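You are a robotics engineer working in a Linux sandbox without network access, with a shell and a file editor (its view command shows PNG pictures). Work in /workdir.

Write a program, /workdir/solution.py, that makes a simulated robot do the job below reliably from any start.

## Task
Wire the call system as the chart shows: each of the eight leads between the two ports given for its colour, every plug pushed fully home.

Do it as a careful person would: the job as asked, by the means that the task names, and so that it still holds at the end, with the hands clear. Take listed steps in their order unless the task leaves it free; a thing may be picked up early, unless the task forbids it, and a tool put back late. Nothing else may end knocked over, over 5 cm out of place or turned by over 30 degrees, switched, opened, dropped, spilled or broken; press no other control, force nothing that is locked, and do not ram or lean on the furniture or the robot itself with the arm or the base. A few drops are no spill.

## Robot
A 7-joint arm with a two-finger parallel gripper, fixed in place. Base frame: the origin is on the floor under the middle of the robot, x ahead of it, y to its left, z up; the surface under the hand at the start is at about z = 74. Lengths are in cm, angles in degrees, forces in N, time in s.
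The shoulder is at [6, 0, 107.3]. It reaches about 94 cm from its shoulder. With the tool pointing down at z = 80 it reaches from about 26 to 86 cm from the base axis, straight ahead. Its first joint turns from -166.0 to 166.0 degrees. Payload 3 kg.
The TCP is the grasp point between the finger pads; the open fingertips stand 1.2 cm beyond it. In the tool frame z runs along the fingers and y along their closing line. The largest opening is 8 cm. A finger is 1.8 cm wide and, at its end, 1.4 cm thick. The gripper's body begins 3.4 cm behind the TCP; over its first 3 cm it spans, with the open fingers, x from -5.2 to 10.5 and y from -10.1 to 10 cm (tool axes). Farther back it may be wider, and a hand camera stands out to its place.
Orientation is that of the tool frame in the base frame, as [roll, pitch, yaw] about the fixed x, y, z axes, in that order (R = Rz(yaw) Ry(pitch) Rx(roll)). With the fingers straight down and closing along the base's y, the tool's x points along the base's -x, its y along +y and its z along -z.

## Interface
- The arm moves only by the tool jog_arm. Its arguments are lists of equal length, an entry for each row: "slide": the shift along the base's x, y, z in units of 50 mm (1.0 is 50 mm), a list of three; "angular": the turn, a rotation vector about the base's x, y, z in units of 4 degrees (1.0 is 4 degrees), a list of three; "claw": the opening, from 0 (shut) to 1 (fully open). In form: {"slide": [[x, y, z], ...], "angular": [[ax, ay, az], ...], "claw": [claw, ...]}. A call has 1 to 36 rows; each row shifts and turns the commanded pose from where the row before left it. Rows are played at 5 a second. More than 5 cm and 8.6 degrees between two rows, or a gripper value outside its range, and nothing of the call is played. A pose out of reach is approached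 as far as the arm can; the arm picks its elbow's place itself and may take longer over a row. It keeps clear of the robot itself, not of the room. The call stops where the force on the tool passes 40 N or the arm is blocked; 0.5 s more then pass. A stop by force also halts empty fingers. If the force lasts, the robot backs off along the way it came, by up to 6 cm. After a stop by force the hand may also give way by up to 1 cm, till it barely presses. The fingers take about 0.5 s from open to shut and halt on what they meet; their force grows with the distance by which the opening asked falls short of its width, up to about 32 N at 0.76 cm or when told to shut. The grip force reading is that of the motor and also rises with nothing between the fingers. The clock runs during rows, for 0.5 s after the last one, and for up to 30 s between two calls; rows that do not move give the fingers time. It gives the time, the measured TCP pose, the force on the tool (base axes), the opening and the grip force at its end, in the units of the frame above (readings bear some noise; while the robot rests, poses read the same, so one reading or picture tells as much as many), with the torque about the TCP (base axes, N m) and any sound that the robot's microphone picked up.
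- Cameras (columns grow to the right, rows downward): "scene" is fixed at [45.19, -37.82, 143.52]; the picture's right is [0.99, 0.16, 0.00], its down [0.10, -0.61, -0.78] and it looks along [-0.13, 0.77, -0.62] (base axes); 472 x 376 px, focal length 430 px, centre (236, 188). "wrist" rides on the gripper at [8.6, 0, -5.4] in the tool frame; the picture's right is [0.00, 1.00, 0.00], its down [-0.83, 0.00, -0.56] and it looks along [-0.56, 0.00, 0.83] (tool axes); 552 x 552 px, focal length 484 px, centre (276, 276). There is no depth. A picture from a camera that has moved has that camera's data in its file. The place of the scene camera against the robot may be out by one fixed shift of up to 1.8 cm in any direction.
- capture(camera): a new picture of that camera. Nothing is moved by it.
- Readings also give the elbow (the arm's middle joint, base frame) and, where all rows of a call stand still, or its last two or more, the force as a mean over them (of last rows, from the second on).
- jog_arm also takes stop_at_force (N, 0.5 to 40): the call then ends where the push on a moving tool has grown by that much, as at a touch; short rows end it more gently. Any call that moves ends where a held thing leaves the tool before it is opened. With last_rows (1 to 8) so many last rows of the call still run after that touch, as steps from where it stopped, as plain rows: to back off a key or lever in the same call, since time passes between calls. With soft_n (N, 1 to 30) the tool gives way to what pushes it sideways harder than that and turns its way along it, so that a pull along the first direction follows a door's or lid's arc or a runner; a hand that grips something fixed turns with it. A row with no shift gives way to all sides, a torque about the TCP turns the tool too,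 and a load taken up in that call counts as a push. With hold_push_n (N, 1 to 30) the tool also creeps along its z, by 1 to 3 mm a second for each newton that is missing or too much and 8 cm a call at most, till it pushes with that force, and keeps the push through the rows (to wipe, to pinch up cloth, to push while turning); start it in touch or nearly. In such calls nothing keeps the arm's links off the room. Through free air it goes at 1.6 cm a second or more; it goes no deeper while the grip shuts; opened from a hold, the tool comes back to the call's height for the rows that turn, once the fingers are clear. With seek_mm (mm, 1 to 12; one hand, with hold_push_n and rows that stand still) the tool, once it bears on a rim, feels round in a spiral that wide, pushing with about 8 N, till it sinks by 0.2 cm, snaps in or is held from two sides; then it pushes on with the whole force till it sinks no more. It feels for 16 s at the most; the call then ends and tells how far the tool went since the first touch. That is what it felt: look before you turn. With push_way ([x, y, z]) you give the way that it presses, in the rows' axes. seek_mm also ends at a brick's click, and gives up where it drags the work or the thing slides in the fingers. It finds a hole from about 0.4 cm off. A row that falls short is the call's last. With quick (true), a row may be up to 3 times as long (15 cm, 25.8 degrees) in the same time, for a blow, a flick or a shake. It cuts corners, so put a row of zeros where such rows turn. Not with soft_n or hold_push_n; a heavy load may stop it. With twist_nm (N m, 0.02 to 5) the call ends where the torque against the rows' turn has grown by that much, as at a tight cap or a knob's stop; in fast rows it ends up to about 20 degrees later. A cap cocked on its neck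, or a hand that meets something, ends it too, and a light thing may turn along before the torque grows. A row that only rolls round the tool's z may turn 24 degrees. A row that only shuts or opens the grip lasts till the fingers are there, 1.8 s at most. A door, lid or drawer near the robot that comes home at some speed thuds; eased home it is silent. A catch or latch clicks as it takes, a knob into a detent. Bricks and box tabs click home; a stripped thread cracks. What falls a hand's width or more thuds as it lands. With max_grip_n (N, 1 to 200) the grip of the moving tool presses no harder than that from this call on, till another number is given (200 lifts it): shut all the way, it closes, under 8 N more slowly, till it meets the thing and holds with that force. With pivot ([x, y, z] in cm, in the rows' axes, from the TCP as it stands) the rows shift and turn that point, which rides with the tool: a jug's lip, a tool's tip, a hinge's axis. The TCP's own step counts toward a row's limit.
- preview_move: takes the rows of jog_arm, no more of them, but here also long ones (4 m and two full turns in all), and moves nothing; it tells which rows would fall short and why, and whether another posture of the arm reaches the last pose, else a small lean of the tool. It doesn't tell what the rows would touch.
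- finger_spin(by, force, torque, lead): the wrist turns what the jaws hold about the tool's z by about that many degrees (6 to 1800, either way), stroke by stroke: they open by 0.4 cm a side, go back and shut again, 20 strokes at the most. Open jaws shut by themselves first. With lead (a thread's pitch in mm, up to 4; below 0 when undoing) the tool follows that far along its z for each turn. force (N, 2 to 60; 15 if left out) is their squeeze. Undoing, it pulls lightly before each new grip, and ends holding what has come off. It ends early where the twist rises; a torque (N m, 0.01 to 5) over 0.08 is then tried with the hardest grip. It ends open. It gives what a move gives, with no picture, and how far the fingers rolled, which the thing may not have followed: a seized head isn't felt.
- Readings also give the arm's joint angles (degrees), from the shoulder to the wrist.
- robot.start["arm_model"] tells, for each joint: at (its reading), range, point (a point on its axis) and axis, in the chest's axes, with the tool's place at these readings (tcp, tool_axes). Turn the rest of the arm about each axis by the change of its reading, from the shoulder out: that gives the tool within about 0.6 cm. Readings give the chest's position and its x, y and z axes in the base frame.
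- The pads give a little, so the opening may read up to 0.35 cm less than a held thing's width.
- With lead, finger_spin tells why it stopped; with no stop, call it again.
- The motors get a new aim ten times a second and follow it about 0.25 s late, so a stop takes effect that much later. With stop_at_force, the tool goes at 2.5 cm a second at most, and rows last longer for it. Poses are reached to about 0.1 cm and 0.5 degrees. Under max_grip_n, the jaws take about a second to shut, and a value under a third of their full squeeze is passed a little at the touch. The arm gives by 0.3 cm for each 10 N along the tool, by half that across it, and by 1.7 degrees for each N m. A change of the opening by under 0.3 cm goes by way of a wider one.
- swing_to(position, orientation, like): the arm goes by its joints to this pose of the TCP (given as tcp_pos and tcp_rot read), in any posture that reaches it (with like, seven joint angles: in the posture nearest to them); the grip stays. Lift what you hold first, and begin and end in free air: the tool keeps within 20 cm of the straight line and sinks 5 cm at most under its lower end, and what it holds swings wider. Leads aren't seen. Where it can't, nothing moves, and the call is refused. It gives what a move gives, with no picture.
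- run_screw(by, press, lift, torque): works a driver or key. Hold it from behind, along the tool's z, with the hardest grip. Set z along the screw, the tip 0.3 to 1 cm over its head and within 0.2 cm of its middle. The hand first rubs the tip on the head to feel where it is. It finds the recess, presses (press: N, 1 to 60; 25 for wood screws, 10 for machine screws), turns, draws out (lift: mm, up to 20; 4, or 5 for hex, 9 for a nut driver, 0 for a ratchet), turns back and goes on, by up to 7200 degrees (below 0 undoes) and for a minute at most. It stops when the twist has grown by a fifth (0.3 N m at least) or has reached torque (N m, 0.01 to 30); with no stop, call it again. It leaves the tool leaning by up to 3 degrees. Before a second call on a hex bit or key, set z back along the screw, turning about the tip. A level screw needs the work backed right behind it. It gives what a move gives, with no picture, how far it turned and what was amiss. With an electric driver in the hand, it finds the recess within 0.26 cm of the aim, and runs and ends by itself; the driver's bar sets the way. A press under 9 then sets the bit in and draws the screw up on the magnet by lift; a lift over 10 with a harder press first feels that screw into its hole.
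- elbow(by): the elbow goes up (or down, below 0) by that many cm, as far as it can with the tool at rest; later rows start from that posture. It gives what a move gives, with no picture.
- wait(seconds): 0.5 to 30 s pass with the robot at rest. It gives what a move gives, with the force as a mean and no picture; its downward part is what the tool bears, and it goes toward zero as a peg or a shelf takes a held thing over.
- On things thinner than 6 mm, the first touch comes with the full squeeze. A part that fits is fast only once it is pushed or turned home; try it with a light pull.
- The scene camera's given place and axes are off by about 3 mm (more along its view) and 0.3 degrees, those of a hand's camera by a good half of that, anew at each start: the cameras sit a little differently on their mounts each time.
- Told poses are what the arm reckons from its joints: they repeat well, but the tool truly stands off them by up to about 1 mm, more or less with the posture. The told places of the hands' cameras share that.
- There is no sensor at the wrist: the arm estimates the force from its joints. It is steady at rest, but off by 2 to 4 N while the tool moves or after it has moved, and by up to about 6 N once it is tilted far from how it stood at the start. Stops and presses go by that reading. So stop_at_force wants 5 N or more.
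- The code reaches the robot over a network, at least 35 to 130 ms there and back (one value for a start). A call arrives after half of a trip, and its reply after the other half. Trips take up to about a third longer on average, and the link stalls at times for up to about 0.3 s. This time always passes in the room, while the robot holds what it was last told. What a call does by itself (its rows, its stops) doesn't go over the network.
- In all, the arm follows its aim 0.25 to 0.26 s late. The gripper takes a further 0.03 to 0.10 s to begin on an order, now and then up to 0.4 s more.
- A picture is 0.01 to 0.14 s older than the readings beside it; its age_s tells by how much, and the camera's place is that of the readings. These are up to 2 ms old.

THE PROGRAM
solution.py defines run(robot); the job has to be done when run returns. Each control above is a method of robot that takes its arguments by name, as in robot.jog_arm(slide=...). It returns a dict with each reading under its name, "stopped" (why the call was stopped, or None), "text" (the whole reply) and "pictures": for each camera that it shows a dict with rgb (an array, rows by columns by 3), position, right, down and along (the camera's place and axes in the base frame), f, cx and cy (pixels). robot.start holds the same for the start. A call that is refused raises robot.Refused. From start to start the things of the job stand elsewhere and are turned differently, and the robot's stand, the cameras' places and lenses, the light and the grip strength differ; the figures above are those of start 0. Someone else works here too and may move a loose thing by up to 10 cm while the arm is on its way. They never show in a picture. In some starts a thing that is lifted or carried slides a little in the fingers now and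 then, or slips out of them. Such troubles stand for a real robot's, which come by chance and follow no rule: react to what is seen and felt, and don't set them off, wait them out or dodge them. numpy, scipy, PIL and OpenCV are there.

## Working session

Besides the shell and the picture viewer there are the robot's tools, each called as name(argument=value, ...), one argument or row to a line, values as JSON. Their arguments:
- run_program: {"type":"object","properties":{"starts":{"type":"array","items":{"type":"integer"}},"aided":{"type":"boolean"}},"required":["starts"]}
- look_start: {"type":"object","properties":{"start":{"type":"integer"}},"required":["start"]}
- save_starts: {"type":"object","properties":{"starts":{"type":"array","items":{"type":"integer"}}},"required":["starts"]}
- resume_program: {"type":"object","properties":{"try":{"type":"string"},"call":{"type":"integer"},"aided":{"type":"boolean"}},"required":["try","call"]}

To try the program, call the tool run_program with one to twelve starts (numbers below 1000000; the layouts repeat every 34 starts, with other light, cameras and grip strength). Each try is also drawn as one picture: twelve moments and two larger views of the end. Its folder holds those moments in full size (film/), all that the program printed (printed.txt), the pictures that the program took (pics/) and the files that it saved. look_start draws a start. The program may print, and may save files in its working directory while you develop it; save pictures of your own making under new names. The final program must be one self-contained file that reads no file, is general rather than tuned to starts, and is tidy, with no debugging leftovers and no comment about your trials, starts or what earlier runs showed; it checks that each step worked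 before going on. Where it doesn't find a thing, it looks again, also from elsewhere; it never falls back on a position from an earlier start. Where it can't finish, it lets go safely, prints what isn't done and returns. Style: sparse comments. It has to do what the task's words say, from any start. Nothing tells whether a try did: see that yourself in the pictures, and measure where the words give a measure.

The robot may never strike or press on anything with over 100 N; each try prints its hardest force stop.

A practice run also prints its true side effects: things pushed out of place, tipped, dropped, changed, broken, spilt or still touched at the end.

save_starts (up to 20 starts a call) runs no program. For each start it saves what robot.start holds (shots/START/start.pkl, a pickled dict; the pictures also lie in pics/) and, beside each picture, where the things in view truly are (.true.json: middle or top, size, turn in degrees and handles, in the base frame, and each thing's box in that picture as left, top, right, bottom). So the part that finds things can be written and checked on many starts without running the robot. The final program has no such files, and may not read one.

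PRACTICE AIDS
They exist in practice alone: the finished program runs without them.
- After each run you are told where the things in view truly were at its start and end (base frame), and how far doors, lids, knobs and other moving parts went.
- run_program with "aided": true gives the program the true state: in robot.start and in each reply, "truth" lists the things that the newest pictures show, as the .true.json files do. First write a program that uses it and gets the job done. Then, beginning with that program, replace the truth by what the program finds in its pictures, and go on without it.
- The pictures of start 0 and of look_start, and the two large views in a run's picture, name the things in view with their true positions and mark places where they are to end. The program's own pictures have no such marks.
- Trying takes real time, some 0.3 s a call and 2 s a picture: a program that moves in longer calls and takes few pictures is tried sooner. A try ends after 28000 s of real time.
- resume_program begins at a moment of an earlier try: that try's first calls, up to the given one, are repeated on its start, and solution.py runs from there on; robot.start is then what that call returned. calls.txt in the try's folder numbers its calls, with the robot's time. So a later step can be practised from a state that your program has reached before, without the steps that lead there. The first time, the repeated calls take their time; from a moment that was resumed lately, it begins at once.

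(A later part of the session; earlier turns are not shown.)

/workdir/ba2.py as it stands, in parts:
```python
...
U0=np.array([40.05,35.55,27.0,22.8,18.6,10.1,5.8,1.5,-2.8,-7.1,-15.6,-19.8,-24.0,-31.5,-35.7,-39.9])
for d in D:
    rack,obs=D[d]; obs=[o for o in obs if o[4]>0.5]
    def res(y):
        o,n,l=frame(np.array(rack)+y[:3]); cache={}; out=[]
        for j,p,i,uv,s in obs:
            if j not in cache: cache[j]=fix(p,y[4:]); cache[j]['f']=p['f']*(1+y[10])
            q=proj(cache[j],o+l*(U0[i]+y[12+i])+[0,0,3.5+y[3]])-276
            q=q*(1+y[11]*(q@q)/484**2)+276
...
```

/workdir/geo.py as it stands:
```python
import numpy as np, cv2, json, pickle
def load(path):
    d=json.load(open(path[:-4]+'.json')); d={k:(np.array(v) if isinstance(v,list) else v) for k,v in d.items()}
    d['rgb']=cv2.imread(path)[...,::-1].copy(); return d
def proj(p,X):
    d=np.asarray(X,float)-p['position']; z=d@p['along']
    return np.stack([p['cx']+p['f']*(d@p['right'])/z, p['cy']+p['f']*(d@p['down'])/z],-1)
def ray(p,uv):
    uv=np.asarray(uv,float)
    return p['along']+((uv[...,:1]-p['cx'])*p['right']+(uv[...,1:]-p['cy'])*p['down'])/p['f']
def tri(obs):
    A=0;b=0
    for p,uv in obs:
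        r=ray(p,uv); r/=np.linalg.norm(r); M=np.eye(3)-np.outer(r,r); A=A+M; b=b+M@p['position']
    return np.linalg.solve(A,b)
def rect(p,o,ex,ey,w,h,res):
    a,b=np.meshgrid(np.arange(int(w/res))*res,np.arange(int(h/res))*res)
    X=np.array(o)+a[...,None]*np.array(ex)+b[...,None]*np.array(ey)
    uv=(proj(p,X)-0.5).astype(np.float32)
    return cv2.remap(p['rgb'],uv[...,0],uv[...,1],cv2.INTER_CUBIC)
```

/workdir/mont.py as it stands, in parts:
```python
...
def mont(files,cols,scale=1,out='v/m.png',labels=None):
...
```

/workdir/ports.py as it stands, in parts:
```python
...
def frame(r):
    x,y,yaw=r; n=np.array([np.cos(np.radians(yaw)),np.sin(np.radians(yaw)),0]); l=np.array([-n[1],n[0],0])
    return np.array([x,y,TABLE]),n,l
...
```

View /workdir/v/a.png

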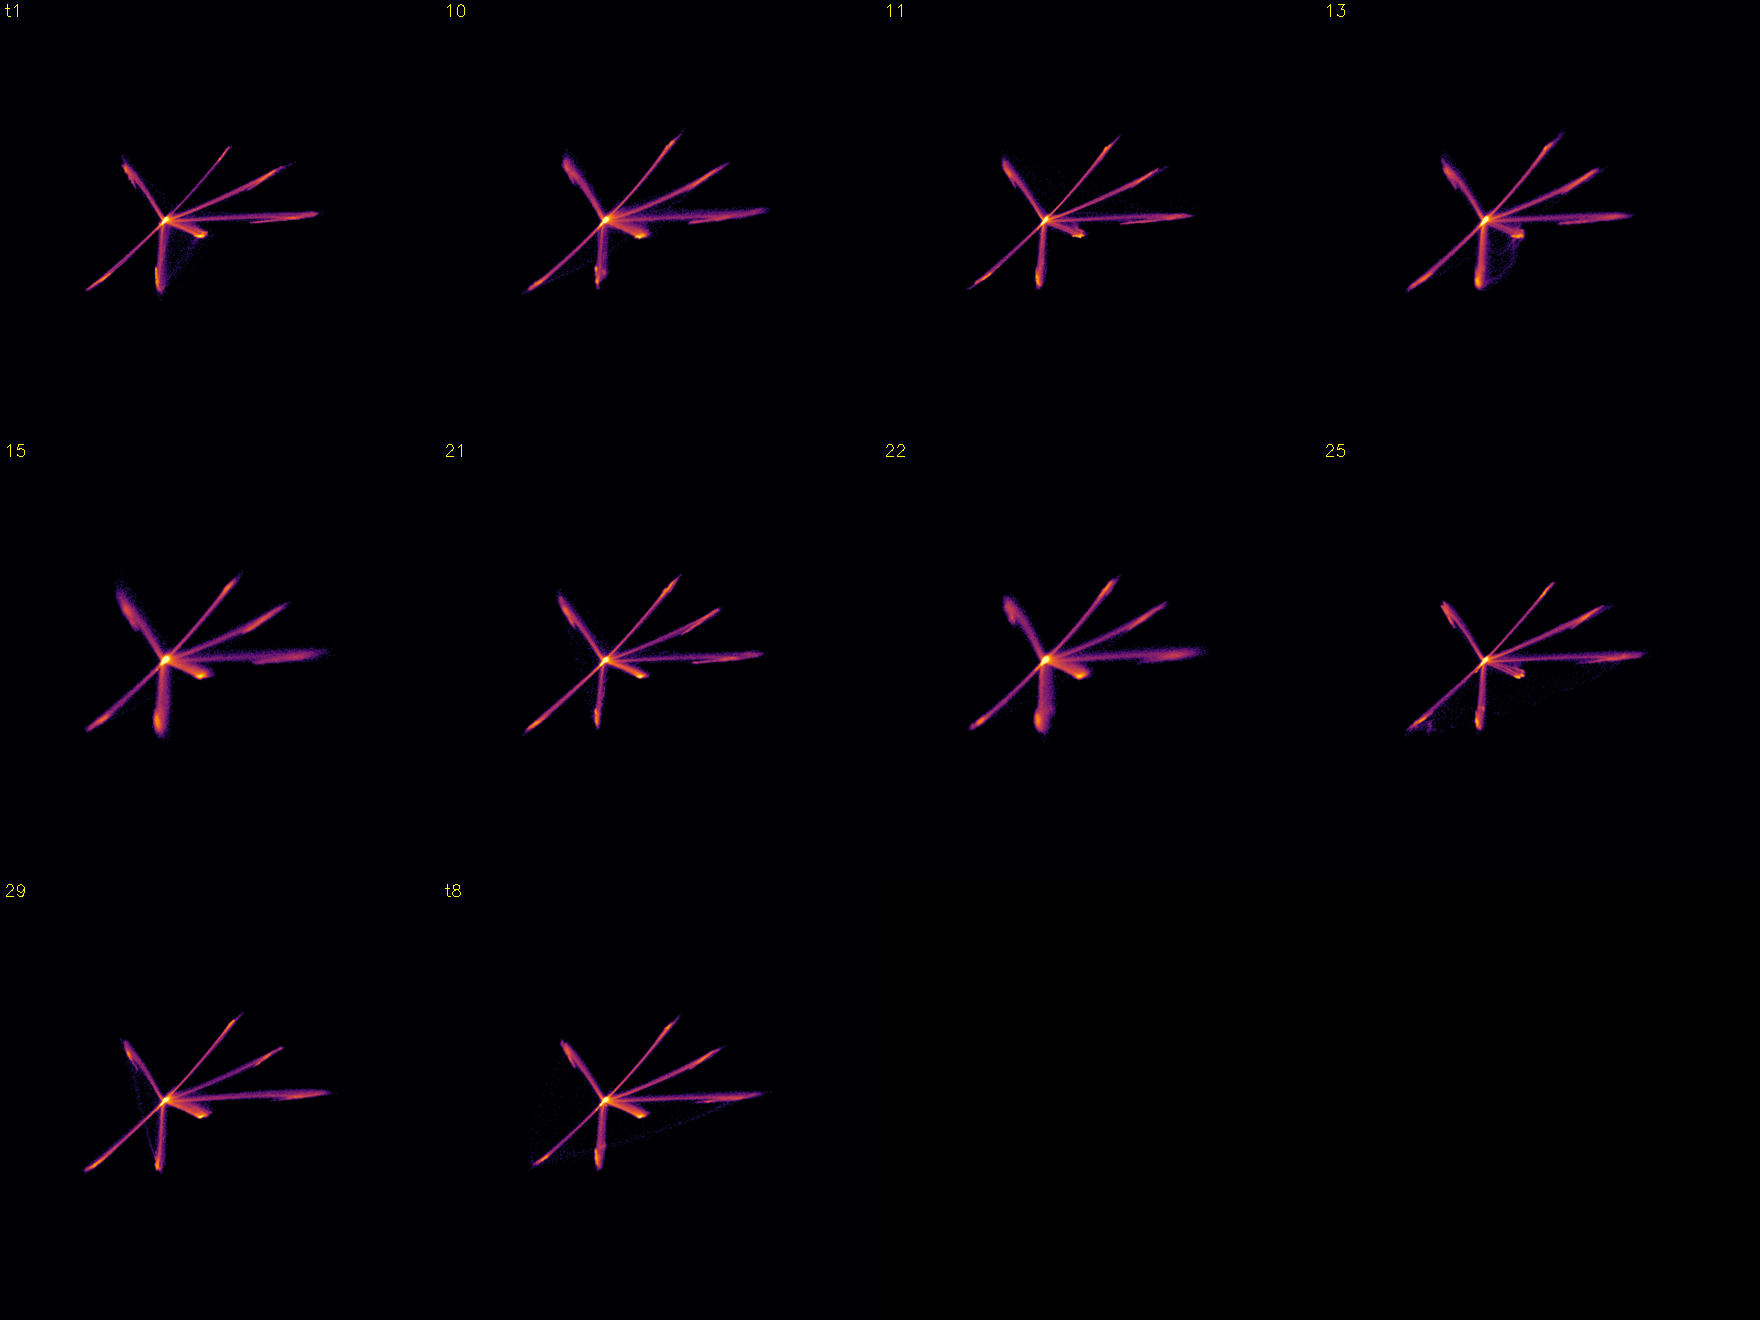

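```bash
cd /workdir; cat > t3.py <<'E'
from geo import *; from mont import mont; import glob
ims=[]
fs=[sorted(glob.glob(f'runs/011_start{s}/pics/*wrist.png'))[1:][k] for s,k in ((1,15),(10,17),(15,15),(22,15),(29,17))]+['runs/008_start1/pics/051_wrist.png']
for f in fs:
    p=load(f); I=p['rgb'].astype(np.float32)+2
    ref=np.exp(np.median(np.log(I[:330]/I[:330].mean(2,keepdims=True)).reshape(-1,3),0))
    J=np.log(cv2.GaussianBlur(I,(0,0),2.0)/ref)
    b=J[...,2]-(J[...,0]+J[...,1])/2
    lum=np.log(cv2.GaussianBlur(I.mean(2),(0,0),1.0))
    g=lambda x: cv2.cvtColor(x.clip(0,255).astype(np.uint8),cv2.COLOR_GRAY2BGR)
    bg=cv2.medianBlur(I.mean(2).astype(np.uint8),121).astype(np.float32)
    ims+=[(p['rgb'][...,::-1]*1.4).clip(0,255).astype(np.uint8),g(100+b*1500),g(100+(lum-np.log(bg))*400)]
mont(ims,6,0.58,'v/a.png')
E
python3 t3.py
```

```text
(no output)
```

View /workdir/v/a.png

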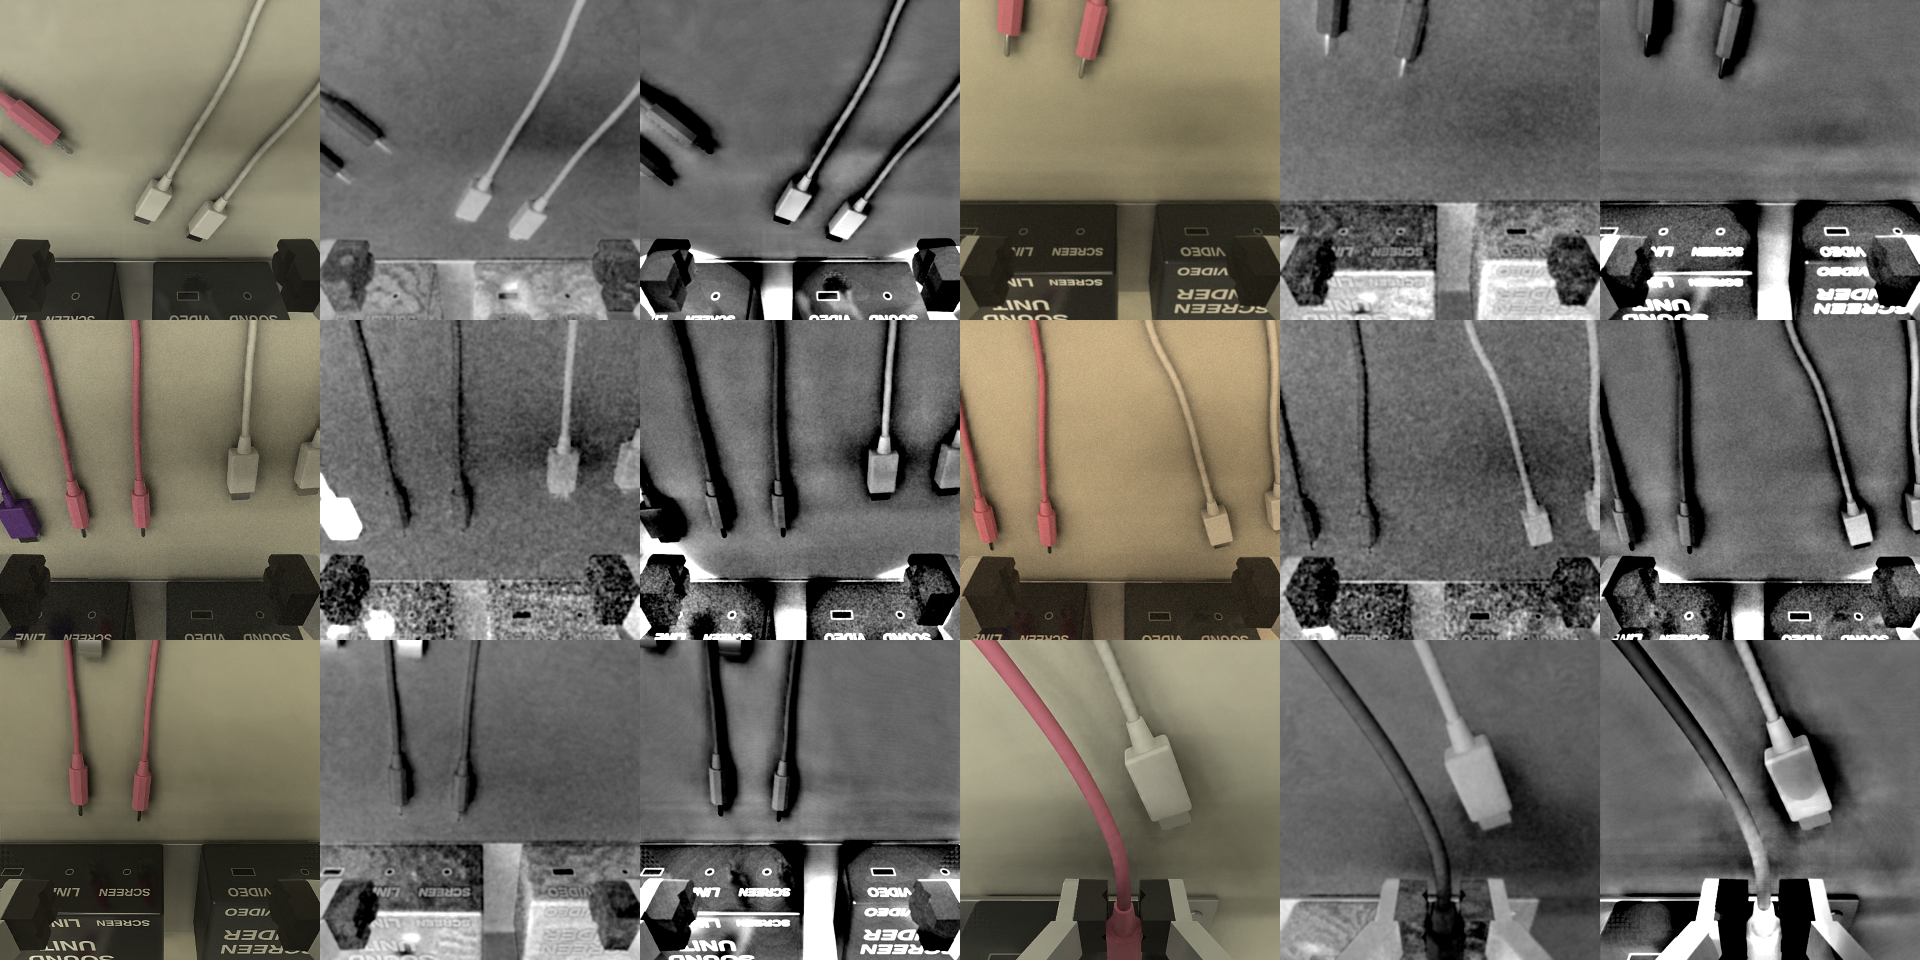

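```bash
mkdir -p /workdir/src && cd /workdir && cat > src/p0_base.py <<'E'
"""Wires the call system: finds the rack, then picks up each plug and pushes it into its port.

Rack frame (cm): origin on the table under the middle of the port face, x into the rack, y to the left, z up.
"""
from collections import namedtuple
from itertools import product

import cv2
import numpy as np
from scipy.optimize import least_squares
from scipy.spatial.transform import Rotation

TABLE = 74.0
# y from, y to, depth, height
UNITS = [(33.0, 42.5, 8, 6.2), (15.9, 29.6, 10, 7.0), (-9.8, 12.7, 11, 7.4), (-26.6, -13.0, 9, 6.0),
         (-42.5, -28.9, 10, 7.0)]
PORT_Z = 3.5
PORTS = {
    'sender SOUND': ('jack', 40.0), 'sender VIDEO': ('hdmi', 35.5),
    'sound SCREEN': ('jack', 27.0), 'sound LINE': ('jack', 22.8), 'sound USB': ('usb', 18.6),
    'computer VIDEO': ('hdmi', 10.1), 'computer USB': ('usb', 5.8), 'computer SOUND': ('jack', 1.5),
    'computer NET': ('net', -2.8), 'computer POWER': ('dc', -7.1),
    'hub NET 1': ('net', -15.6), 'hub NET 2': ('net', -19.8), 'hub POWER': ('dc', -24.0),
    'power OUT 1': ('dc', -31.5), 'power OUT 2': ('dc', -35.7), 'power NET': ('net', -39.9),
}
CHART = {
    'white': ('sound USB', 'computer USB'), 'pink': ('sender SOUND', 'sound SCREEN'),
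    'purple': ('sender VIDEO', 'computer VIDEO'), 'green': ('sound LINE', 'computer SOUND'),
    'red': ('computer POWER', 'power OUT 1'), 'blue': ('computer NET', 'hub NET 1'),
    'orange': ('hub POWER', 'power OUT 2'), 'yellow': ('hub NET 2', 'power NET'),
}
# Size of the plug's body, length of its metal tip, and the outline of the port (height 0: round).
Kind = namedtuple('Kind', 'length width height tip outline')
KINDS = {
    'jack': Kind(2.6, 1.2, 1.2, 1.4, (0.58, 0)), 'dc': Kind(2.6, 1.2, 1.2, 1.0, (0.76, 0)),
    'usb': Kind(2.6, 1.6, 1.2, 0.9, (1.42, 0.68)), 'hdmi': Kind(2.6, 2.0, 1.2, 0.9, (1.62, 0.66)),
    'net': Kind(2.6, 1.5, 1.2, 1.3, (1.4, 1.0)),
}
# Hue and saturation, with the table taken as grey.
HUES = {'pink': (-24, 0.14), 'purple': (265, 0.22), 'green': (122, 0.24), 'red': (2, 0.48),
        'blue': (222, 0.35), 'orange': (25, 0.40), 'yellow': (50, 0.35)}
COLOURS = list(CHART)
UP = np.array([0.0, 0.0, 1.0])


def turn(yaw, pitch=0.0, roll=0.0):
    """Rotation in degrees; a positive pitch raises the x axis."""
    return Rotation.from_euler('xyz', [roll, -pitch, yaw], degrees=True).as_matrix()


def wrap(angle):
    return (angle + 180) % 360 - 180


def blur(image, sigma):
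    return cv2.GaussianBlur(image, (0, 0), sigma)


def ramp(value, low, high):
    return np.clip((value - low) / (high - low), 0, 1)


def kind_of(colour):
    return KINDS[PORTS[CHART[colour][0]][0]]


class Frame:
    """The rack frame within the base frame."""

    def __init__(self, x, y, yaw, z=TABLE):
        self.origin, self.yaw, self.axes = np.array([x, y, z], float), yaw, turn(yaw)

    def to_base(self, point):
        return self.origin + self.axes @ point

    def from_base(self, point):
        return (np.asarray(point, float) - self.origin) @ self.axes


BASE = Frame(0, 0, 0, 0)


class View:
    """A picture with its camera placed in a frame; mount is the camera's error (shift, turn)."""

    def __init__(self, picture, frame=BASE, mount=np.zeros(6)):
        axes = np.array([picture['right'], picture['down'], picture['along']], float).T
        self.pos = frame.from_base(np.array(picture['position']) + axes @ mount[:3])
        self.axes = frame.axes.T @ axes @ Rotation.from_rotvec(mount[3:], degrees=True).as_matrix()
        self.f, self.centre = picture['f'], np.array([picture['cx'], picture['cy']]) - 0.5
        self.rgb = picture['rgb']

    def depth(self, points):
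        return (points - self.pos) @ self.axes[:, 2]

    def project(self, points):
        local = (points - self.pos) @ self.axes
        return self.centre + self.f * local[..., :2] / np.maximum(local[..., 2:], 0.05)

    def sample(self, image, points, outside=0.0, how=cv2.INTER_LINEAR):
        """The image's values at a 2-D array of points."""
        pixels = self.project(points).astype(np.float32)
        return cv2.remap(image, pixels[..., 0], pixels[..., 1], how, borderValue=(outside,) * 4)


E
cat > src/p1_rack.py <<'E'
# ---------------------------------------------------------------- finding the rack

def find_rack(pictures):
    """Matches the row of dark units, with the leads before it, to a top view. Gives (score, frame)."""
    x, y = np.meshgrid(*[np.arange(-110.0, 111)] * 2, indexing='ij')
    near = (np.hypot(x, y) > 30) & (np.hypot(x, y) < 75)
    layers = []
    for view in map(View, pictures):
        image = np.log(blur(view.rgb.astype(np.float32), 1.0) + 4)
        low, top = (view.sample(image, np.stack([x, y, 0 * x + TABLE + h], -1), np.nan) for h in (0, 6.5))
        seen = low[near & np.isfinite(low[..., 0])]
        if len(seen) < 50:
            continue
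        table = np.median(seen[seen.mean(1) >= np.percentile(seen.mean(1), 70)], 0)
        low, top = low - table, top - table
        layers.append([2 * ramp(-top.mean(-1), 0.35, 0.75) - 1, ramp(top[..., 2] - top[..., 0], 0.2, 0.5),
                       2 * ramp(-low.mean(-1), 0.35, 0.75) - 1,
                       ramp(np.ptp(low, axis=-1), 0.25, 0.5) * (low.max(-1) > -0.9)])
    if not layers:
        return -9, None
    maps = (np.nansum(layers, 0) / np.maximum(np.isfinite(layers).sum(0), 1)).astype(np.float32)
    grid = np.stack(np.meshgrid(*[np.arange(-52.0, 53)] * 2, indexing='ij'), -1)
    best = (-9, None)
    for yaw in np.arange(-180, 180, 1.5):
        axes = turn(yaw)[:2, :2]
        a, u = np.moveaxis(grid @ axes, -1, 0)

        def box(a0, a1, u0, u1):
            return ramp(np.minimum(a - a0, a1 - a), -0.5, 0.5) * ramp(np.minimum(u - u0, u1 - u), -0.5, 0.5)

        def mean(mask):
            return (mask / mask.sum()).astype(np.float32)

        tops = [box(0, depth, u0, u1) for u0, u1, depth, _ in UNITS]
        fronts = sum(box(0, 3, u0, u1) for u0, u1, _, _ in UNITS)
        kernels = [mean(sum(tops)), mean(tops[3]) - mean(box(0, 10, -45, 45) - tops[3]),
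                   mean(fronts) - mean(box(-3, 0, -43, 43)) - 0.5 * mean(box(-22, -3, -43, 43)),
                   3 * mean(box(-20, -5, -42, 32))]
        score = sum(cv2.filter2D(m, -1, k, borderType=cv2.BORDER_CONSTANT) for m, k in zip(maps, kernels))
        score[(x * axes[0, 0] + y * axes[1, 0] < 30) | (np.hypot(x, y) > 90)] = -9
        at = np.unravel_index(score.argmax(), score.shape)
        if score[at] > best[0]:
            best = (score[at], Frame(x[at], y[at], yaw))
    return best


def find_ports(view, reach):
    """Pixels of the ports' outlines, sought within reach of where the view's frame puts them."""
    grey = np.log(view.rgb.astype(np.float32).mean(2) + 8)
    ridges = np.clip(blur(grey, 0.7) - blur(grey, 2.2), -0.15, 0.15)
    step, half = 0.025, 44
    span = round(reach / step)
    u, z = np.meshgrid(*[np.arange(-half - span, half + span + 1) * step] * 2)
    tu, tz = u[span:-span, span:-span], z[span:-span, span:-span]
    scores = {}
    for name, (kind, y) in PORTS.items():
        col, row = view.project(np.array([0, y, PORT_Z])) / view.rgb.shape[0]
        if not (0.05 < col < 0.95 and 0.05 < row < 0.95) or (row > 0.7 and abs(col - 0.5) > 0.27):
            continue
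        w, h = KINDS[kind].outline
        off = np.maximum(abs(tu) - w / 2, abs(tz) - h / 2) if h else np.hypot(tu, tz) - w / 2
        template = np.exp(-0.5 * (off / 0.045) ** 2) - 0.45 * np.exp(-0.5 * (off / 0.1) ** 2)
        patch = view.sample(ridges, np.stack([0 * u, y + u, PORT_Z + z], -1), how=cv2.INTER_CUBIC)
        scores[name] = cv2.matchTemplate(patch, template.astype(np.float32), cv2.TM_CCOEFF_NORMED)
    if len(scores) < 2:
        return {}
    joint = blur(sum(cv2.dilate(s, np.ones((9, 9))) for s in scores.values()), 2)
    window = np.zeros_like(joint)
    window[np.unravel_index(joint.argmax(), joint.shape)] = 1
    window = np.pad(cv2.dilate(window, np.ones((25, 25)))[1:-1, 1:-1], 1)
    found = {}
    for name, s in scores.items():
        r, c = np.unravel_index((s * window).argmax(), s.shape)
        if s[r, c] * window[r, c] > 0.4:
            dz, du = (i - span + 0.5 * (p - q) / min(p - 2 * m + q, -1e-6)
                      for i, (p, m, q) in ((r, s[r - 1:r + 2, c]), (c, s[r, c - 1:c + 2])))
            found[name] = view.project(np.array([0, PORTS[name][1] + du * step, PORT_Z + dz * step]))
    return found


def find_pads(pictures):
    """Middle column and top row of the two dark finger pads, from pictures with changing background."""
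    grey = blur(np.max([p['rgb'].astype(np.float32).mean(2) for p in pictures], 0), 1.0)
    first = int(0.68 * len(grey))
    grey = grey[first:]
    dark = np.percentile(grey, 8)
    count, parts, stats, _ = cv2.connectedComponentsWithStats(
        cv2.morphologyEx((grey < 1.7 * dark).astype(np.uint8), cv2.MORPH_OPEN, np.ones((7, 7))))
    pads = []
    for i in range(1, count):
        _, top, width, height, area = stats[i]
        if top > 8 and 55 < width < 110 and 95 < height < 150 and area > 5000:
            edge = np.flatnonzero(parts[top + 6] == i)[8:-8]
            profile = np.median(grey[top - 7:top + 8, edge], 1)
            row = top - 7.5 + ramp(profile, profile[-1], profile[0]).sum()
            pads.append((np.nonzero(parts[top + 10:top + 95] == i)[1].mean(), first + row))
    return np.array(sorted(pads)) if len(pads) == 2 else None


E
cat > build.py <<'E'
import sys,glob,re
dev = len(sys.argv)<2 or sys.argv[1]!='final'
out = sys.argv[2] if len(sys.argv)>2 else 'solution.py'
txt=''.join(open(f).read() for f in sorted(glob.glob('/workdir/src/p*.py')))
if dev: txt+=open('/workdir/src/dev.py').read()
else: txt=''.join(l for l in txt.splitlines(True) if '#DBG' not in l).rstrip()+'\n'
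open('/workdir/'+out,'w').write(txt)
E
touch src/dev.py; python3 build.py dev sol.py
cat > t4.py <<'E'
from sol import *; from geo import load; import glob,pickle
np.set_printoptions(precision=3,suppress=True,linewidth=200)
D={}
for d in sorted(glob.glob('runs/011_*')):
    rack=pickle.load(open(d+'/rack.pkl','rb')); P=[load(f) for f in sorted(glob.glob(d+'/pics/*wrist.png'))[1:]]
    fr=Frame(*rack)
    obs=[(P[j],find_ports(View(P[j],fr),1.8)) for j in range(4,13)]
    pads=find_pads(P[13:15]); print(d,sum(len(o[1]) for o in obs),pads.ravel() if pads is not None else None)
    D[d]=(rack,obs,pads)
pickle.dump(D,open('obs2.pkl','wb'))
E
python3 t4.py
```

```text
runs/011_start1 32 [128.896 412.551 434.841 411.692]
runs/011_start10 32 [130.944 407.72  425.831 407.05 ]
runs/011_start11 32 [140.723 412.295 437.465 412.066]
runs/011_start13 29 [132.113 410.109 426.292 410.212]
runs/011_start15 32 [119.853 403.61  419.85  403.156]
runs/011_start21 32 [125.705 421.102 433.671 420.431]
runs/011_start22 32 [137.567 408.    434.228 408.103]
runs/011_start25 32 [128.724 413.158 439.364 413.975]
runs/011_start29 32 [135.674 413.013 429.896 413.047]
runs/011_start8 32 [124.568 417.301 433.694 417.474]
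```

```bash
cd /workdir; cat > t5.py <<'E'
from sol import *; import pickle
np.set_printoptions(precision=3,suppress=True,linewidth=200)
D=pickle.load(open('obs2.pkl','rb')); names=list(PORTS); U=np.array([PORTS[n][1] for n in names])
right=np.array([0,1.,0]); along=np.array([-0.56,0,0.83]); 
import json
p=D['runs/011_start1'][1][0][0]; print(p['right'],p['down'],p['along'])
a=np.radians(34.0); cam=dict(position=[8.6,0,-5.4],right=[0,1,0],down=[-np.cos(a),0,-np.sin(a)],along=[-np.sin(a),0,np.cos(a)],f=484.2,cx=276,cy=276,rgb=None)
def one(d,y,g,wp=1):
    rack,obs,pads=D[d]; fr=Frame(*(np.array(rack)+y[:3]),74+y[3]); out=[]
    for p,o in obs:
        if not o: continue
        v=View(p,fr,y[4:10]); idx=[names.index(n) for n in o]
        X=np.stack([0*U[idx],U[idx]+g[4:][idx],0*U[idx]+3.5],-1)
        out.append(((v.project(X)-np.array(list(o.values())))/0.4).ravel())
    v=View(cam,BASE,y[4:10])
    col=v.project(np.array([[g[0],s*(2.4+g[1]),0.3] for s in (-1,1)]))[:,0]
    row=v.project(np.array([[g[2],s*3.0,1.2] for s in (-1,1)]))[:,1]
    out+= [wp*(col-pads[:,0])/0.6, wp*(row-pads[:,1])/0.6, y[3:]/[0.07,.17,.17,.25,.2,.2,.2]]
    return np.concatenate(out)
ds=list(D)
def res(x):
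    g=np.r_[0.5,x[:19]]
    return np.concatenate([one(d,x[19+10*i:29+10*i],g) for i,d in enumerate(ds)]+[g[4:]/0.1,[g[3]]])
x0=np.r_[0.6,0.9,0,np.zeros(16+10*len(ds))]
r=least_squares(res,x0,loss='soft_l1',x_scale='jac',max_nfev=15)
g=np.r_[0.5,r.x[:19]]; print('pad',g[:4]); print('U',U+g[4:])
for i,d in enumerate(ds):
    y=r.x[19+10*i:29+10*i]; e=one(d,y,g); print(d[-2:],'yaw %.2f'%(D[d][0][2]+y[2]),y[3:],'rms',np.std(e[:-11]*0.4).round(2),'pad',e[-11:-7]*0.6)
E
time python3 t5.py
```

```text
[0.    1.    0.004] [ 0.826 -0.003  0.564] [ 0.564  0.004 -0.826]
pad [ 0.5    0.336  0.824 -0.   ]
U [ 40.004  35.496  26.991  22.798  18.592  10.123   5.812   1.503  -2.806  -7.118 -15.602 -19.809 -24.013 -31.519 -35.708 -39.913]
t1 yaw 0.00 [-0.043 -0.082  0.017  0.165 -0.091 -0.101  0.106] rms 0.26 pad [ 6.621 -8.046 -0.322  0.131]
10 yaw 44.99 [-0.017 -0.064  0.03  -0.223  0.047 -0.055  0.159] rms 0.38 pad [ 9.02  -6.264  0.021 -0.037]
11 yaw -44.99 [-0.061  0.277 -0.061 -0.148 -0.028  0.125 -0.082] rms 1.68 pad [-21.77  -36.772  -0.327   0.139]
13 yaw 44.97 [ 0.031 -0.07  -0.036 -0.331  0.2   -0.06  -0.021] rms 2.26 pad [ 9.037 -8.393  0.313  0.398]
15 yaw 44.99 [ 0.038  0.017  0.084 -0.088 -0.078 -0.239 -0.044] rms 0.73 pad [15.123 -1.442  1.514  2.523]
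21 yaw 0.01 [-0.027 -0.037 -0.101  0.247  0.029 -0.334  0.101] rms 0.57 pad [ 8.125 -5.65  -0.823 -0.159]
22 yaw -0.03 [ 0.067 -0.131  0.044 -0.138  0.098 -0.444 -0.134] rms 0.61 pad [ 7.203 -7.157 -0.326  0.87 ]
25 yaw 0.09 [ 0.016 -0.046  0.04   0.361 -0.086  0.001 -0.24 ] rms 0.4 pad [ -0.368 -13.314  -0.042   0.425]
29 yaw -0.06 [-0.01  -0.064 -0.061 -0.162  0.09  -0.304  0.033] rms 0.37 pad [ 5.243 -7.433 -0.184  0.051]
t8 yaw 45.09 [-0.027 -0.015 -0.004  0.328 -0.026 -0.113 -0.007] rms 0.54 pad [ 4.417 -7.988 -1.342 -1.303]
real	0m9.206s
user	0m9.876s
sys	0m0.136s
```

```bash
cd /workdir; sed -i 's/a=np.radians(34.0)/a=np.radians(34.2)/; s/^r=least_squares(res,x0.*/r=least_squares(res,x0,method="lm",max_nfev=1500); r=least_squares(res,r.x,loss="soft_l1",max_nfev=15)/' t5.py; time python3 t5.py; python3 - <<'E'
import pickle,numpy as np
from sol import *
for i in range(8):
    s=pickle.load(open(f'/workdir/shots/{i}/start.pkl','rb')); p=s['pictures']['wrist']
    R=Rotation.from_euler('xyz',s['tcp_rot'],degrees=True).as_matrix()
    print(((np.array(p['position'])-s['tcp_pos'])@R).round(3),(np.array(p['along'])@R).round(4),p['f'],p['rgb'].shape)
E
```

```text
[0.    1.    0.004] [ 0.826 -0.003  0.564] [ 0.564  0.004 -0.826]
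pad [ 0.5    0.453  0.769 -0.   ]
U [ 40.006  35.502  27.005  22.803  18.601  10.108   5.803   1.502  -2.799  -7.101 -15.602 -19.805 -24.005 -31.507 -35.706 -39.905]
t1 yaw 0.01 [-0.068 -0.076  0.039  0.236 -0.064 -0.191  0.125] rms 0.19 pad [-0.029 -0.193 -0.208  0.278]
10 yaw 44.99 [-0.097 -0.024  0.087 -0.1    0.161 -0.122  0.154] rms 0.26 pad [-0.209  0.117 -0.133 -0.077]
11 yaw -44.98 [-0.095 -0.243 -0.054 -0.043 -0.129 -0.117 -0.058] rms 0.35 pad [ 0.054 -0.194 -0.257  0.438]
13 yaw 44.97 [-0.062 -0.06   0.006 -0.162  0.142 -0.121 -0.014] rms 2.36 pad [ 0.935  0.001 -0.014  0.124]
15 yaw 44.99 [-0.019  0.115  0.161  0.054 -0.072 -0.036 -0.065] rms 0.27 pad [-0.104 -0.411 -0.275  0.567]
21 yaw 0.00 [-0.046 -0.097 -0.109  0.28  -0.003  0.126  0.014] rms 0.25 pad [ 0.242 -0.38  -0.143  0.253]
22 yaw -0.04 [ 0.002 -0.174  0.121 -0.057  0.338 -0.204 -0.191] rms 0.51 pad [-0.204  0.075 -0.802  0.359]
25 yaw 0.10 [ 0.018 -0.178  0.046  0.386 -0.111  0.04  -0.279] rms 0.31 pad [-0.19  -0.047 -0.261  0.354]
29 yaw -0.06 [-0.02  -0.139 -0.049 -0.122  0.101 -0.015 -0.029] rms 0.33 pad [-0.166  0.021 -0.092  0.045]
t8 yaw 45.09 [-0.063 -0.044 -0.008  0.357  0.044 -0.132 -0.013] rms 0.54 pad [-0.546  0.46  -0.142 -0.039]
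[ 8.64 -0.14 -5.29] [-5.627e-01  3.000e-04  8.267e-01] 484.2 (552, 552, 3)
[ 8.57  0.07 -5.36] [-0.5628  0.0009  0.8265] 484.2 (552, 552, 3)
[ 8.631  0.01  -5.405] [-5.632e-01 -5.000e-04  8.263e-01] 484.2 (552, 552, 3)
[ 8.59  0.02 -5.43] [-5.616e-01  7.000e-04  8.274e-01] 484.2 (552, 552, 3)
[ 8.52  -0.115 -5.41 ] [-5.633e-01 -1.000e-04  8.262e-01] 484.2 (552, 552, 3)
[ 8.59   0.055 -5.405] [-5.628e-01 -4.000e-04  8.266e-01] 484.2 (552, 552, 3)
[ 8.51  0.11 -5.42] [-5.609e-01 -8.000e-04  8.280e-01] 484.2 (552, 552, 3)
[ 8.419 -0.1   -5.395] [-0.5623  0.0009  0.8269] 484.2 (552, 552, 3)
real	0m8.956s
user	0m9.143s
sys	0m0.131s
```

```bash
cd /workdir; python3 - <<'E'
s=open('t5.py').read()
s=s.replace("def one(d,y,g,wp=1):","""CAM={}
for d in D:
    st=pickle.load(open('shots/%s/start.pkl'%d.split('start')[1],'rb')); q=st['pictures']['wrist']
    R=Rotation.from_euler('xyz',st['tcp_rot'],degrees=True).as_matrix()
    CAM[d]=dict(q,position=(np.array(q['position'])-st['tcp_pos'])@R,**{k:np.array(q[k])@R for k in('right','down','along')})
def one(d,y,g,wp=1):
    cam=CAM[d]""")
s+="""
    if np.std(e[:-11]*0.4)>0.45:
        k=0
        for j,(p,o) in enumerate(D[d][1]):
            print('   ',j,p['age_s'],(e[k:k+2*len(o)]*0.4).round(1)); k+=2*len(o)
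"""
open('t5.py','w').write(s)
E
python3 t5.py
```

```text
[0.    1.    0.004] [ 0.826 -0.003  0.564] [ 0.564  0.004 -0.826]
pad [ 0.5    0.436  0.672 -0.   ]
U [ 40.006  35.502  27.005  22.803  18.601  10.107   5.804   1.503  -2.799  -7.101 -15.602 -19.805 -24.005 -31.507 -35.706 -39.906]
t1 yaw 0.01 [-0.011 -0.158  0.1    0.195 -0.015 -0.098  0.097] rms 0.28 pad [-0.107 -1.712 -0.024  0.395]
10 yaw 44.99 [-0.151 -0.    -0.013 -0.062  0.035 -0.144  0.169] rms 0.3 pad [-0.767  2.209 -0.352 -0.314]
11 yaw -44.98 [-0.033 -0.2    0.035 -0.075 -0.043 -0.178 -0.045] rms 0.38 pad [ 2.414 -0.776  0.002  0.893]
13 yaw 44.97 [-0.092 -0.149 -0.048 -0.157  0.089 -0.013 -0.051] rms 2.31 pad [ 0.035  0.02  -0.072 -0.041]
    0 0.027 [ 0.5  0.1 -0.4  0.2 -0.2  0.1 -0.2  0.1]
    1 0.039 [-0.3 -0.1 -0.1  0.1 -0.2 -0. ]
    2 0.03 [-0.3  0.  -0.3 -0.  -0.1 -0.1 -0.  -0.1]
    3 0.042 [-0.2  0.1 -0.1  0.1 -0.1  0.1]
    4 0.02 [-0.   0.1  0.2  0.1]
    5 0.033 [ 0.2 -0.1  0.3 -0.1  0.2 -0.1]
    6 0.038 [16.3 -6.4 -0.4 -0.1  0.  -0.2  0.  -0.2]
    7 0.036 [-0.3  0.2 -0.   0.2  0.2  0.2]
    8 0.048 [ 0.2  0.   0.3 -0.   0.3 -0.1]
15 yaw 44.99 [-0.012  0.057  0.183  0.053 -0.044  0.017 -0.086] rms 0.33 pad [-0.178 -1.564 -0.082  0.377]
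21 yaw 0.01 [-0.08  -0.162 -0.162  0.294 -0.057  0.208 -0.011] rms 0.27 pad [-0.337 -0.204 -0.1   -0.109]
22 yaw -0.04 [-0.015 -0.095  0.067 -0.043  0.255 -0.305 -0.165] rms 0.53 pad [-0.09   0.458 -0.486  0.083]
    0 0.105 [ 0.4 -0.   0.7 -0.1  1.  -0.3  1.3 -0.4]
    1 0.092 [0.2 0.2 0.2 0.1 0.4 0.  0.8 0.2]
    2 0.112 [-0.3  0.2 -0.3  0.2 -0.2  0.2 -0.4  0.4 -0.2  0.3]
    3 0.108 [-0.4  0.1 -0.5  0.2 -0.2  0.2]
    4 0.108 [-0.6 -0.3 -0.4 -0.3 -0.2 -0.1]
    5 0.091 [-0.1 -0.1 -0.1 -0.1  0.  -0.2]
    6 0.087 [-0.6 -0.4 -0.5 -0.3 -0.4 -0.1 -0.3 -0.2]
    7 0.107 [-0.1  0.6  0.   0.8  0.3  0.7]
    8 0.105 [ 1.7 -0.3  1.7 -0.1  1.8 -0.2]
25 yaw 0.10 [ 0.011 -0.254  0.074  0.403 -0.068  0.12  -0.304] rms 0.36 pad [-0.219 -1.619  0.021  0.197]
29 yaw -0.07 [ 0.005  0.014 -0.027 -0.132  0.104 -0.21   0.02 ] rms 0.38 pad [ 0.355  0.792  0.118 -0.091]
t8 yaw 45.09 [-0.062  0.029  0.009  0.363  0.071 -0.212  0.017] rms 0.54 pad [-0.035  0.674 -0.256  0.162]
    0 0.084 [ 0.3 -0.2 -0.2 -0.  -0.2 -0.2 -0.3 -0.1]
    1 0.103 [ 0.1 -0.2 -0.  -0.1 -0.  -0.   0.1  0.1]
    2 0.086 [-2.7  0.1  0.3  0.1  0.2  0.2  0.1  0.2  0.2  0.2]
    3 0.092 [0.7 0.1 0.7 0.2 0.8 0.3]
    4 0.088 [ 0.6 -0.5  0.5 -0.3  1.8 -0.3]
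    5 0.093 [-0.2 -0.  -0.4 -0.1 -0.5 -0.2]
    6 0.089 [-0.3 -0.6 -0.3 -0.5 -0.3 -0.2 -0.1 -0.2]
    7 0.109 [ 0.   0.2 -0.   0.3 -0.1  0.3]
    8 0.102 [-0.9  0.6 -0.9  0.7 -0.8  0.7]
```

```bash
cd /workdir; python3 - <<'E'
import re,glob,json,numpy as np
from sol import *
np.set_printoptions(precision=3,suppress=True,linewidth=200)
for s in (1,10,11):
    d=f'runs/011_start{s}'
    L=[l for l in open(d+'/printed.txt') if l.startswith('want')]
    fs=sorted(glob.glob(d+'/pics/*wrist.json'))[1:]
    print(len(L),len(fs))
    for l,f in list(zip(L,fs))[::2]:
        p=eval(re.search(r'tcp_pos: (\[.*?\])',l).group(1)); r=eval(re.search(r'tcp_rot: (\[.*?\])',l).group(1))
        R=Rotation.from_euler('xyz',r,degrees=True).as_matrix(); j=json.load(open(f))
        print(s,(np.array(j['position'])-p)@R,np.array(j['along'])@R,np.array(j['right'])@R)
E
```

```text
18 18
1 [ 8.568  0.096 -5.378] [-0.563  0.001  0.826] [ 0.001  1.    -0.001]
1 [ 8.564  0.136 -5.371] [-0.562  0.     0.827] [0. 1. 0.]
1 [ 8.561  0.109 -5.405] [-0.562  0.001  0.827] [-0.     1.    -0.001]
1 [ 8.561  0.099 -5.375] [-0.563  0.001  0.827] [ 0.     1.    -0.001]
1 [ 8.591  0.109 -5.355] [-0.562  0.     0.827] [0. 1. 0.]
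1 [ 8.62   0.076 -5.385] [-0.561  0.     0.828] [0.001 1.    0.   ]
1 [ 8.616  0.093 -5.41 ] [-0.562  0.     0.827] [ 0.  1. -0.]
1 [ 8.541  0.129 -5.385] [-0.562  0.001  0.827] [ 0.     1.    -0.001]
1 [ 8.581  0.134 -5.395] [-0.562  0.     0.827] [0.001 1.    0.001]
18 18
10 [ 8.47  -0.095 -5.401] [-0.564 -0.001  0.826] [-0.     1.     0.001]
10 [ 8.444 -0.071 -5.416] [-0.564 -0.001  0.825] [0.001 1.    0.002]
10 [ 8.454 -0.079 -5.425] [-0.564 -0.001  0.826] [0.001 1.    0.001]
10 [ 8.476 -0.096 -5.385] [-0.564  0.     0.825] [0.001 1.    0.   ]
10 [ 8.459 -0.089 -5.419] [-0.563  0.     0.826] [0. 1. 0.]
10 [ 8.398 -0.062 -5.404] [-0.564  0.002  0.826] [ 0.001  1.    -0.002]
10 [ 8.5   -0.026 -5.417] [-0.564  0.     0.826] [ 0.  1. -0.]
10 [ 8.445 -0.054 -5.385] [-0.565  0.     0.825] [0.001 1.    0.   ]
10 [ 8.466 -0.085 -5.385] [-0.564 -0.001  0.826] [0.001 1.    0.001]
18 18
11 [ 8.544 -0.12  -5.426] [-0.564 -0.001  0.826] [-0.001  1.     0.   ]
11 [ 8.554 -0.129 -5.322] [-0.563  0.     0.826] [-0.  1. -0.]
11 [ 8.525 -0.111 -5.335] [-0.563  0.     0.826] [0.001 1.    0.   ]
11 [ 8.54  -0.13  -5.375] [-0.563 -0.001  0.827] [-0.     1.     0.001]
11 [ 8.532 -0.123 -5.395] [-0.562 -0.     0.827] [0.    1.    0.001]
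11 [ 8.465 -0.158 -5.384] [-0.562  0.001  0.827] [ 0.001  1.    -0.001]
11 [ 8.566 -0.108 -5.418] [-0.562 -0.001  0.827] [-0.     1.     0.001]
11 [ 8.556 -0.11  -5.36 ] [-0.564 -0.     0.826] [-0.  1.  0.]
11 [ 8.525 -0.103 -5.355] [-0.562 -0.     0.827] [-0.  1.  0.]
```

```bash
cd /workdir; python3 - <<'E'
import re,glob,json,numpy as np,pickle
from sol import *
np.set_printoptions(precision=3,suppress=True,linewidth=200)
nom=np.array([8.57,0,-5.39])
for s in (1,8,10,11,13,15,21,22):
    d=f'runs/011_start{s}'
    L=[l for l in open(d+'/printed.txt') if l.startswith('want')]
    fs=sorted(glob.glob(d+'/pics/*wrist.json'))[1:]
    st=pickle.load(open(f'shots/{s}/start.pkl','rb')); R=Rotation.from_euler('xyz',st['tcp_rot'],degrees=True).as_matrix()
    e0=np.array(st['pictures']['wrist']['position'])-st['tcp_pos']-R@nom
    E=[];T=[]
    for l,f in list(zip(L,fs)):
        p=eval(re.search(r'tcp_pos: (\[.*?\])',l).group(1)); r=eval(re.search(r'tcp_rot: (\[.*?\])',l).group(1))
        Rr=Rotation.from_euler('xyz',r,degrees=True).as_matrix(); j=json.load(open(f))
        e=np.array(j['position'])-p-Rr@nom; E.append(e); T.append(e@Rr)
    print(s,'base: start',e0,'run',np.mean(E,0),np.std(E,0),' tool: start',e0@R,'run',np.mean(T,0),np.std(T,0))
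E
```

```text
1 base: start [ 0.    0.07 -0.03] run [-0.006  0.108 -0.009] [0.017 0.015 0.015]  tool: start [0.   0.07 0.03] run [0.004 0.106 0.008] [0.022 0.016 0.016]
8 base: start [ 0.039 -0.065  0.015] run [ 0.001 -0.037  0.029] [0.018 0.019 0.02 ]  tool: start [-0.039 -0.065 -0.015] run [ 0.023 -0.026 -0.03 ] [0.02  0.018 0.022]
10 base: start [ 0.17 -0.04  0.01] run [0.14  0.014 0.012] [0.027 0.022 0.019]  tool: start [-0.17 -0.04 -0.01] run [-0.11  -0.086 -0.016] [0.032 0.024 0.014]
11 base: start [-0.069 -0.031 -0.005] run [-0.068 -0.105 -0.011] [0.02  0.02  0.026]  tool: start [ 0.069 -0.031  0.005] run [-0.03 -0.12  0.01] [0.027 0.021 0.026]
13 base: start [0.12  0.085 0.01 ] run [0.084 0.13  0.024] [0.023 0.024 0.025]  tool: start [-0.12   0.085 -0.01 ] run [-0.152  0.031 -0.028] [0.021 0.026 0.019]
15 base: start [0.02 0.06 0.02] run [-0.012  0.097  0.032] [0.012 0.023 0.018]  tool: start [-0.02  0.06 -0.02] run [-0.06   0.075 -0.034] [0.023 0.018 0.019]
21 base: start [0.12 0.06 0.04] run [0.131 0.045 0.033] [0.018 0.022 0.015]  tool: start [-0.12  0.06 -0.04] run [-0.13   0.044 -0.036] [0.017 0.021 0.016]
22 base: start [ 0.099 -0.081  0.035] run [ 0.111 -0.102  0.007] [0.019 0.02  0.019]  tool: start [-0.099 -0.081 -0.035] run [-0.112 -0.101 -0.011] [0.022 0.015 0.019]
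```

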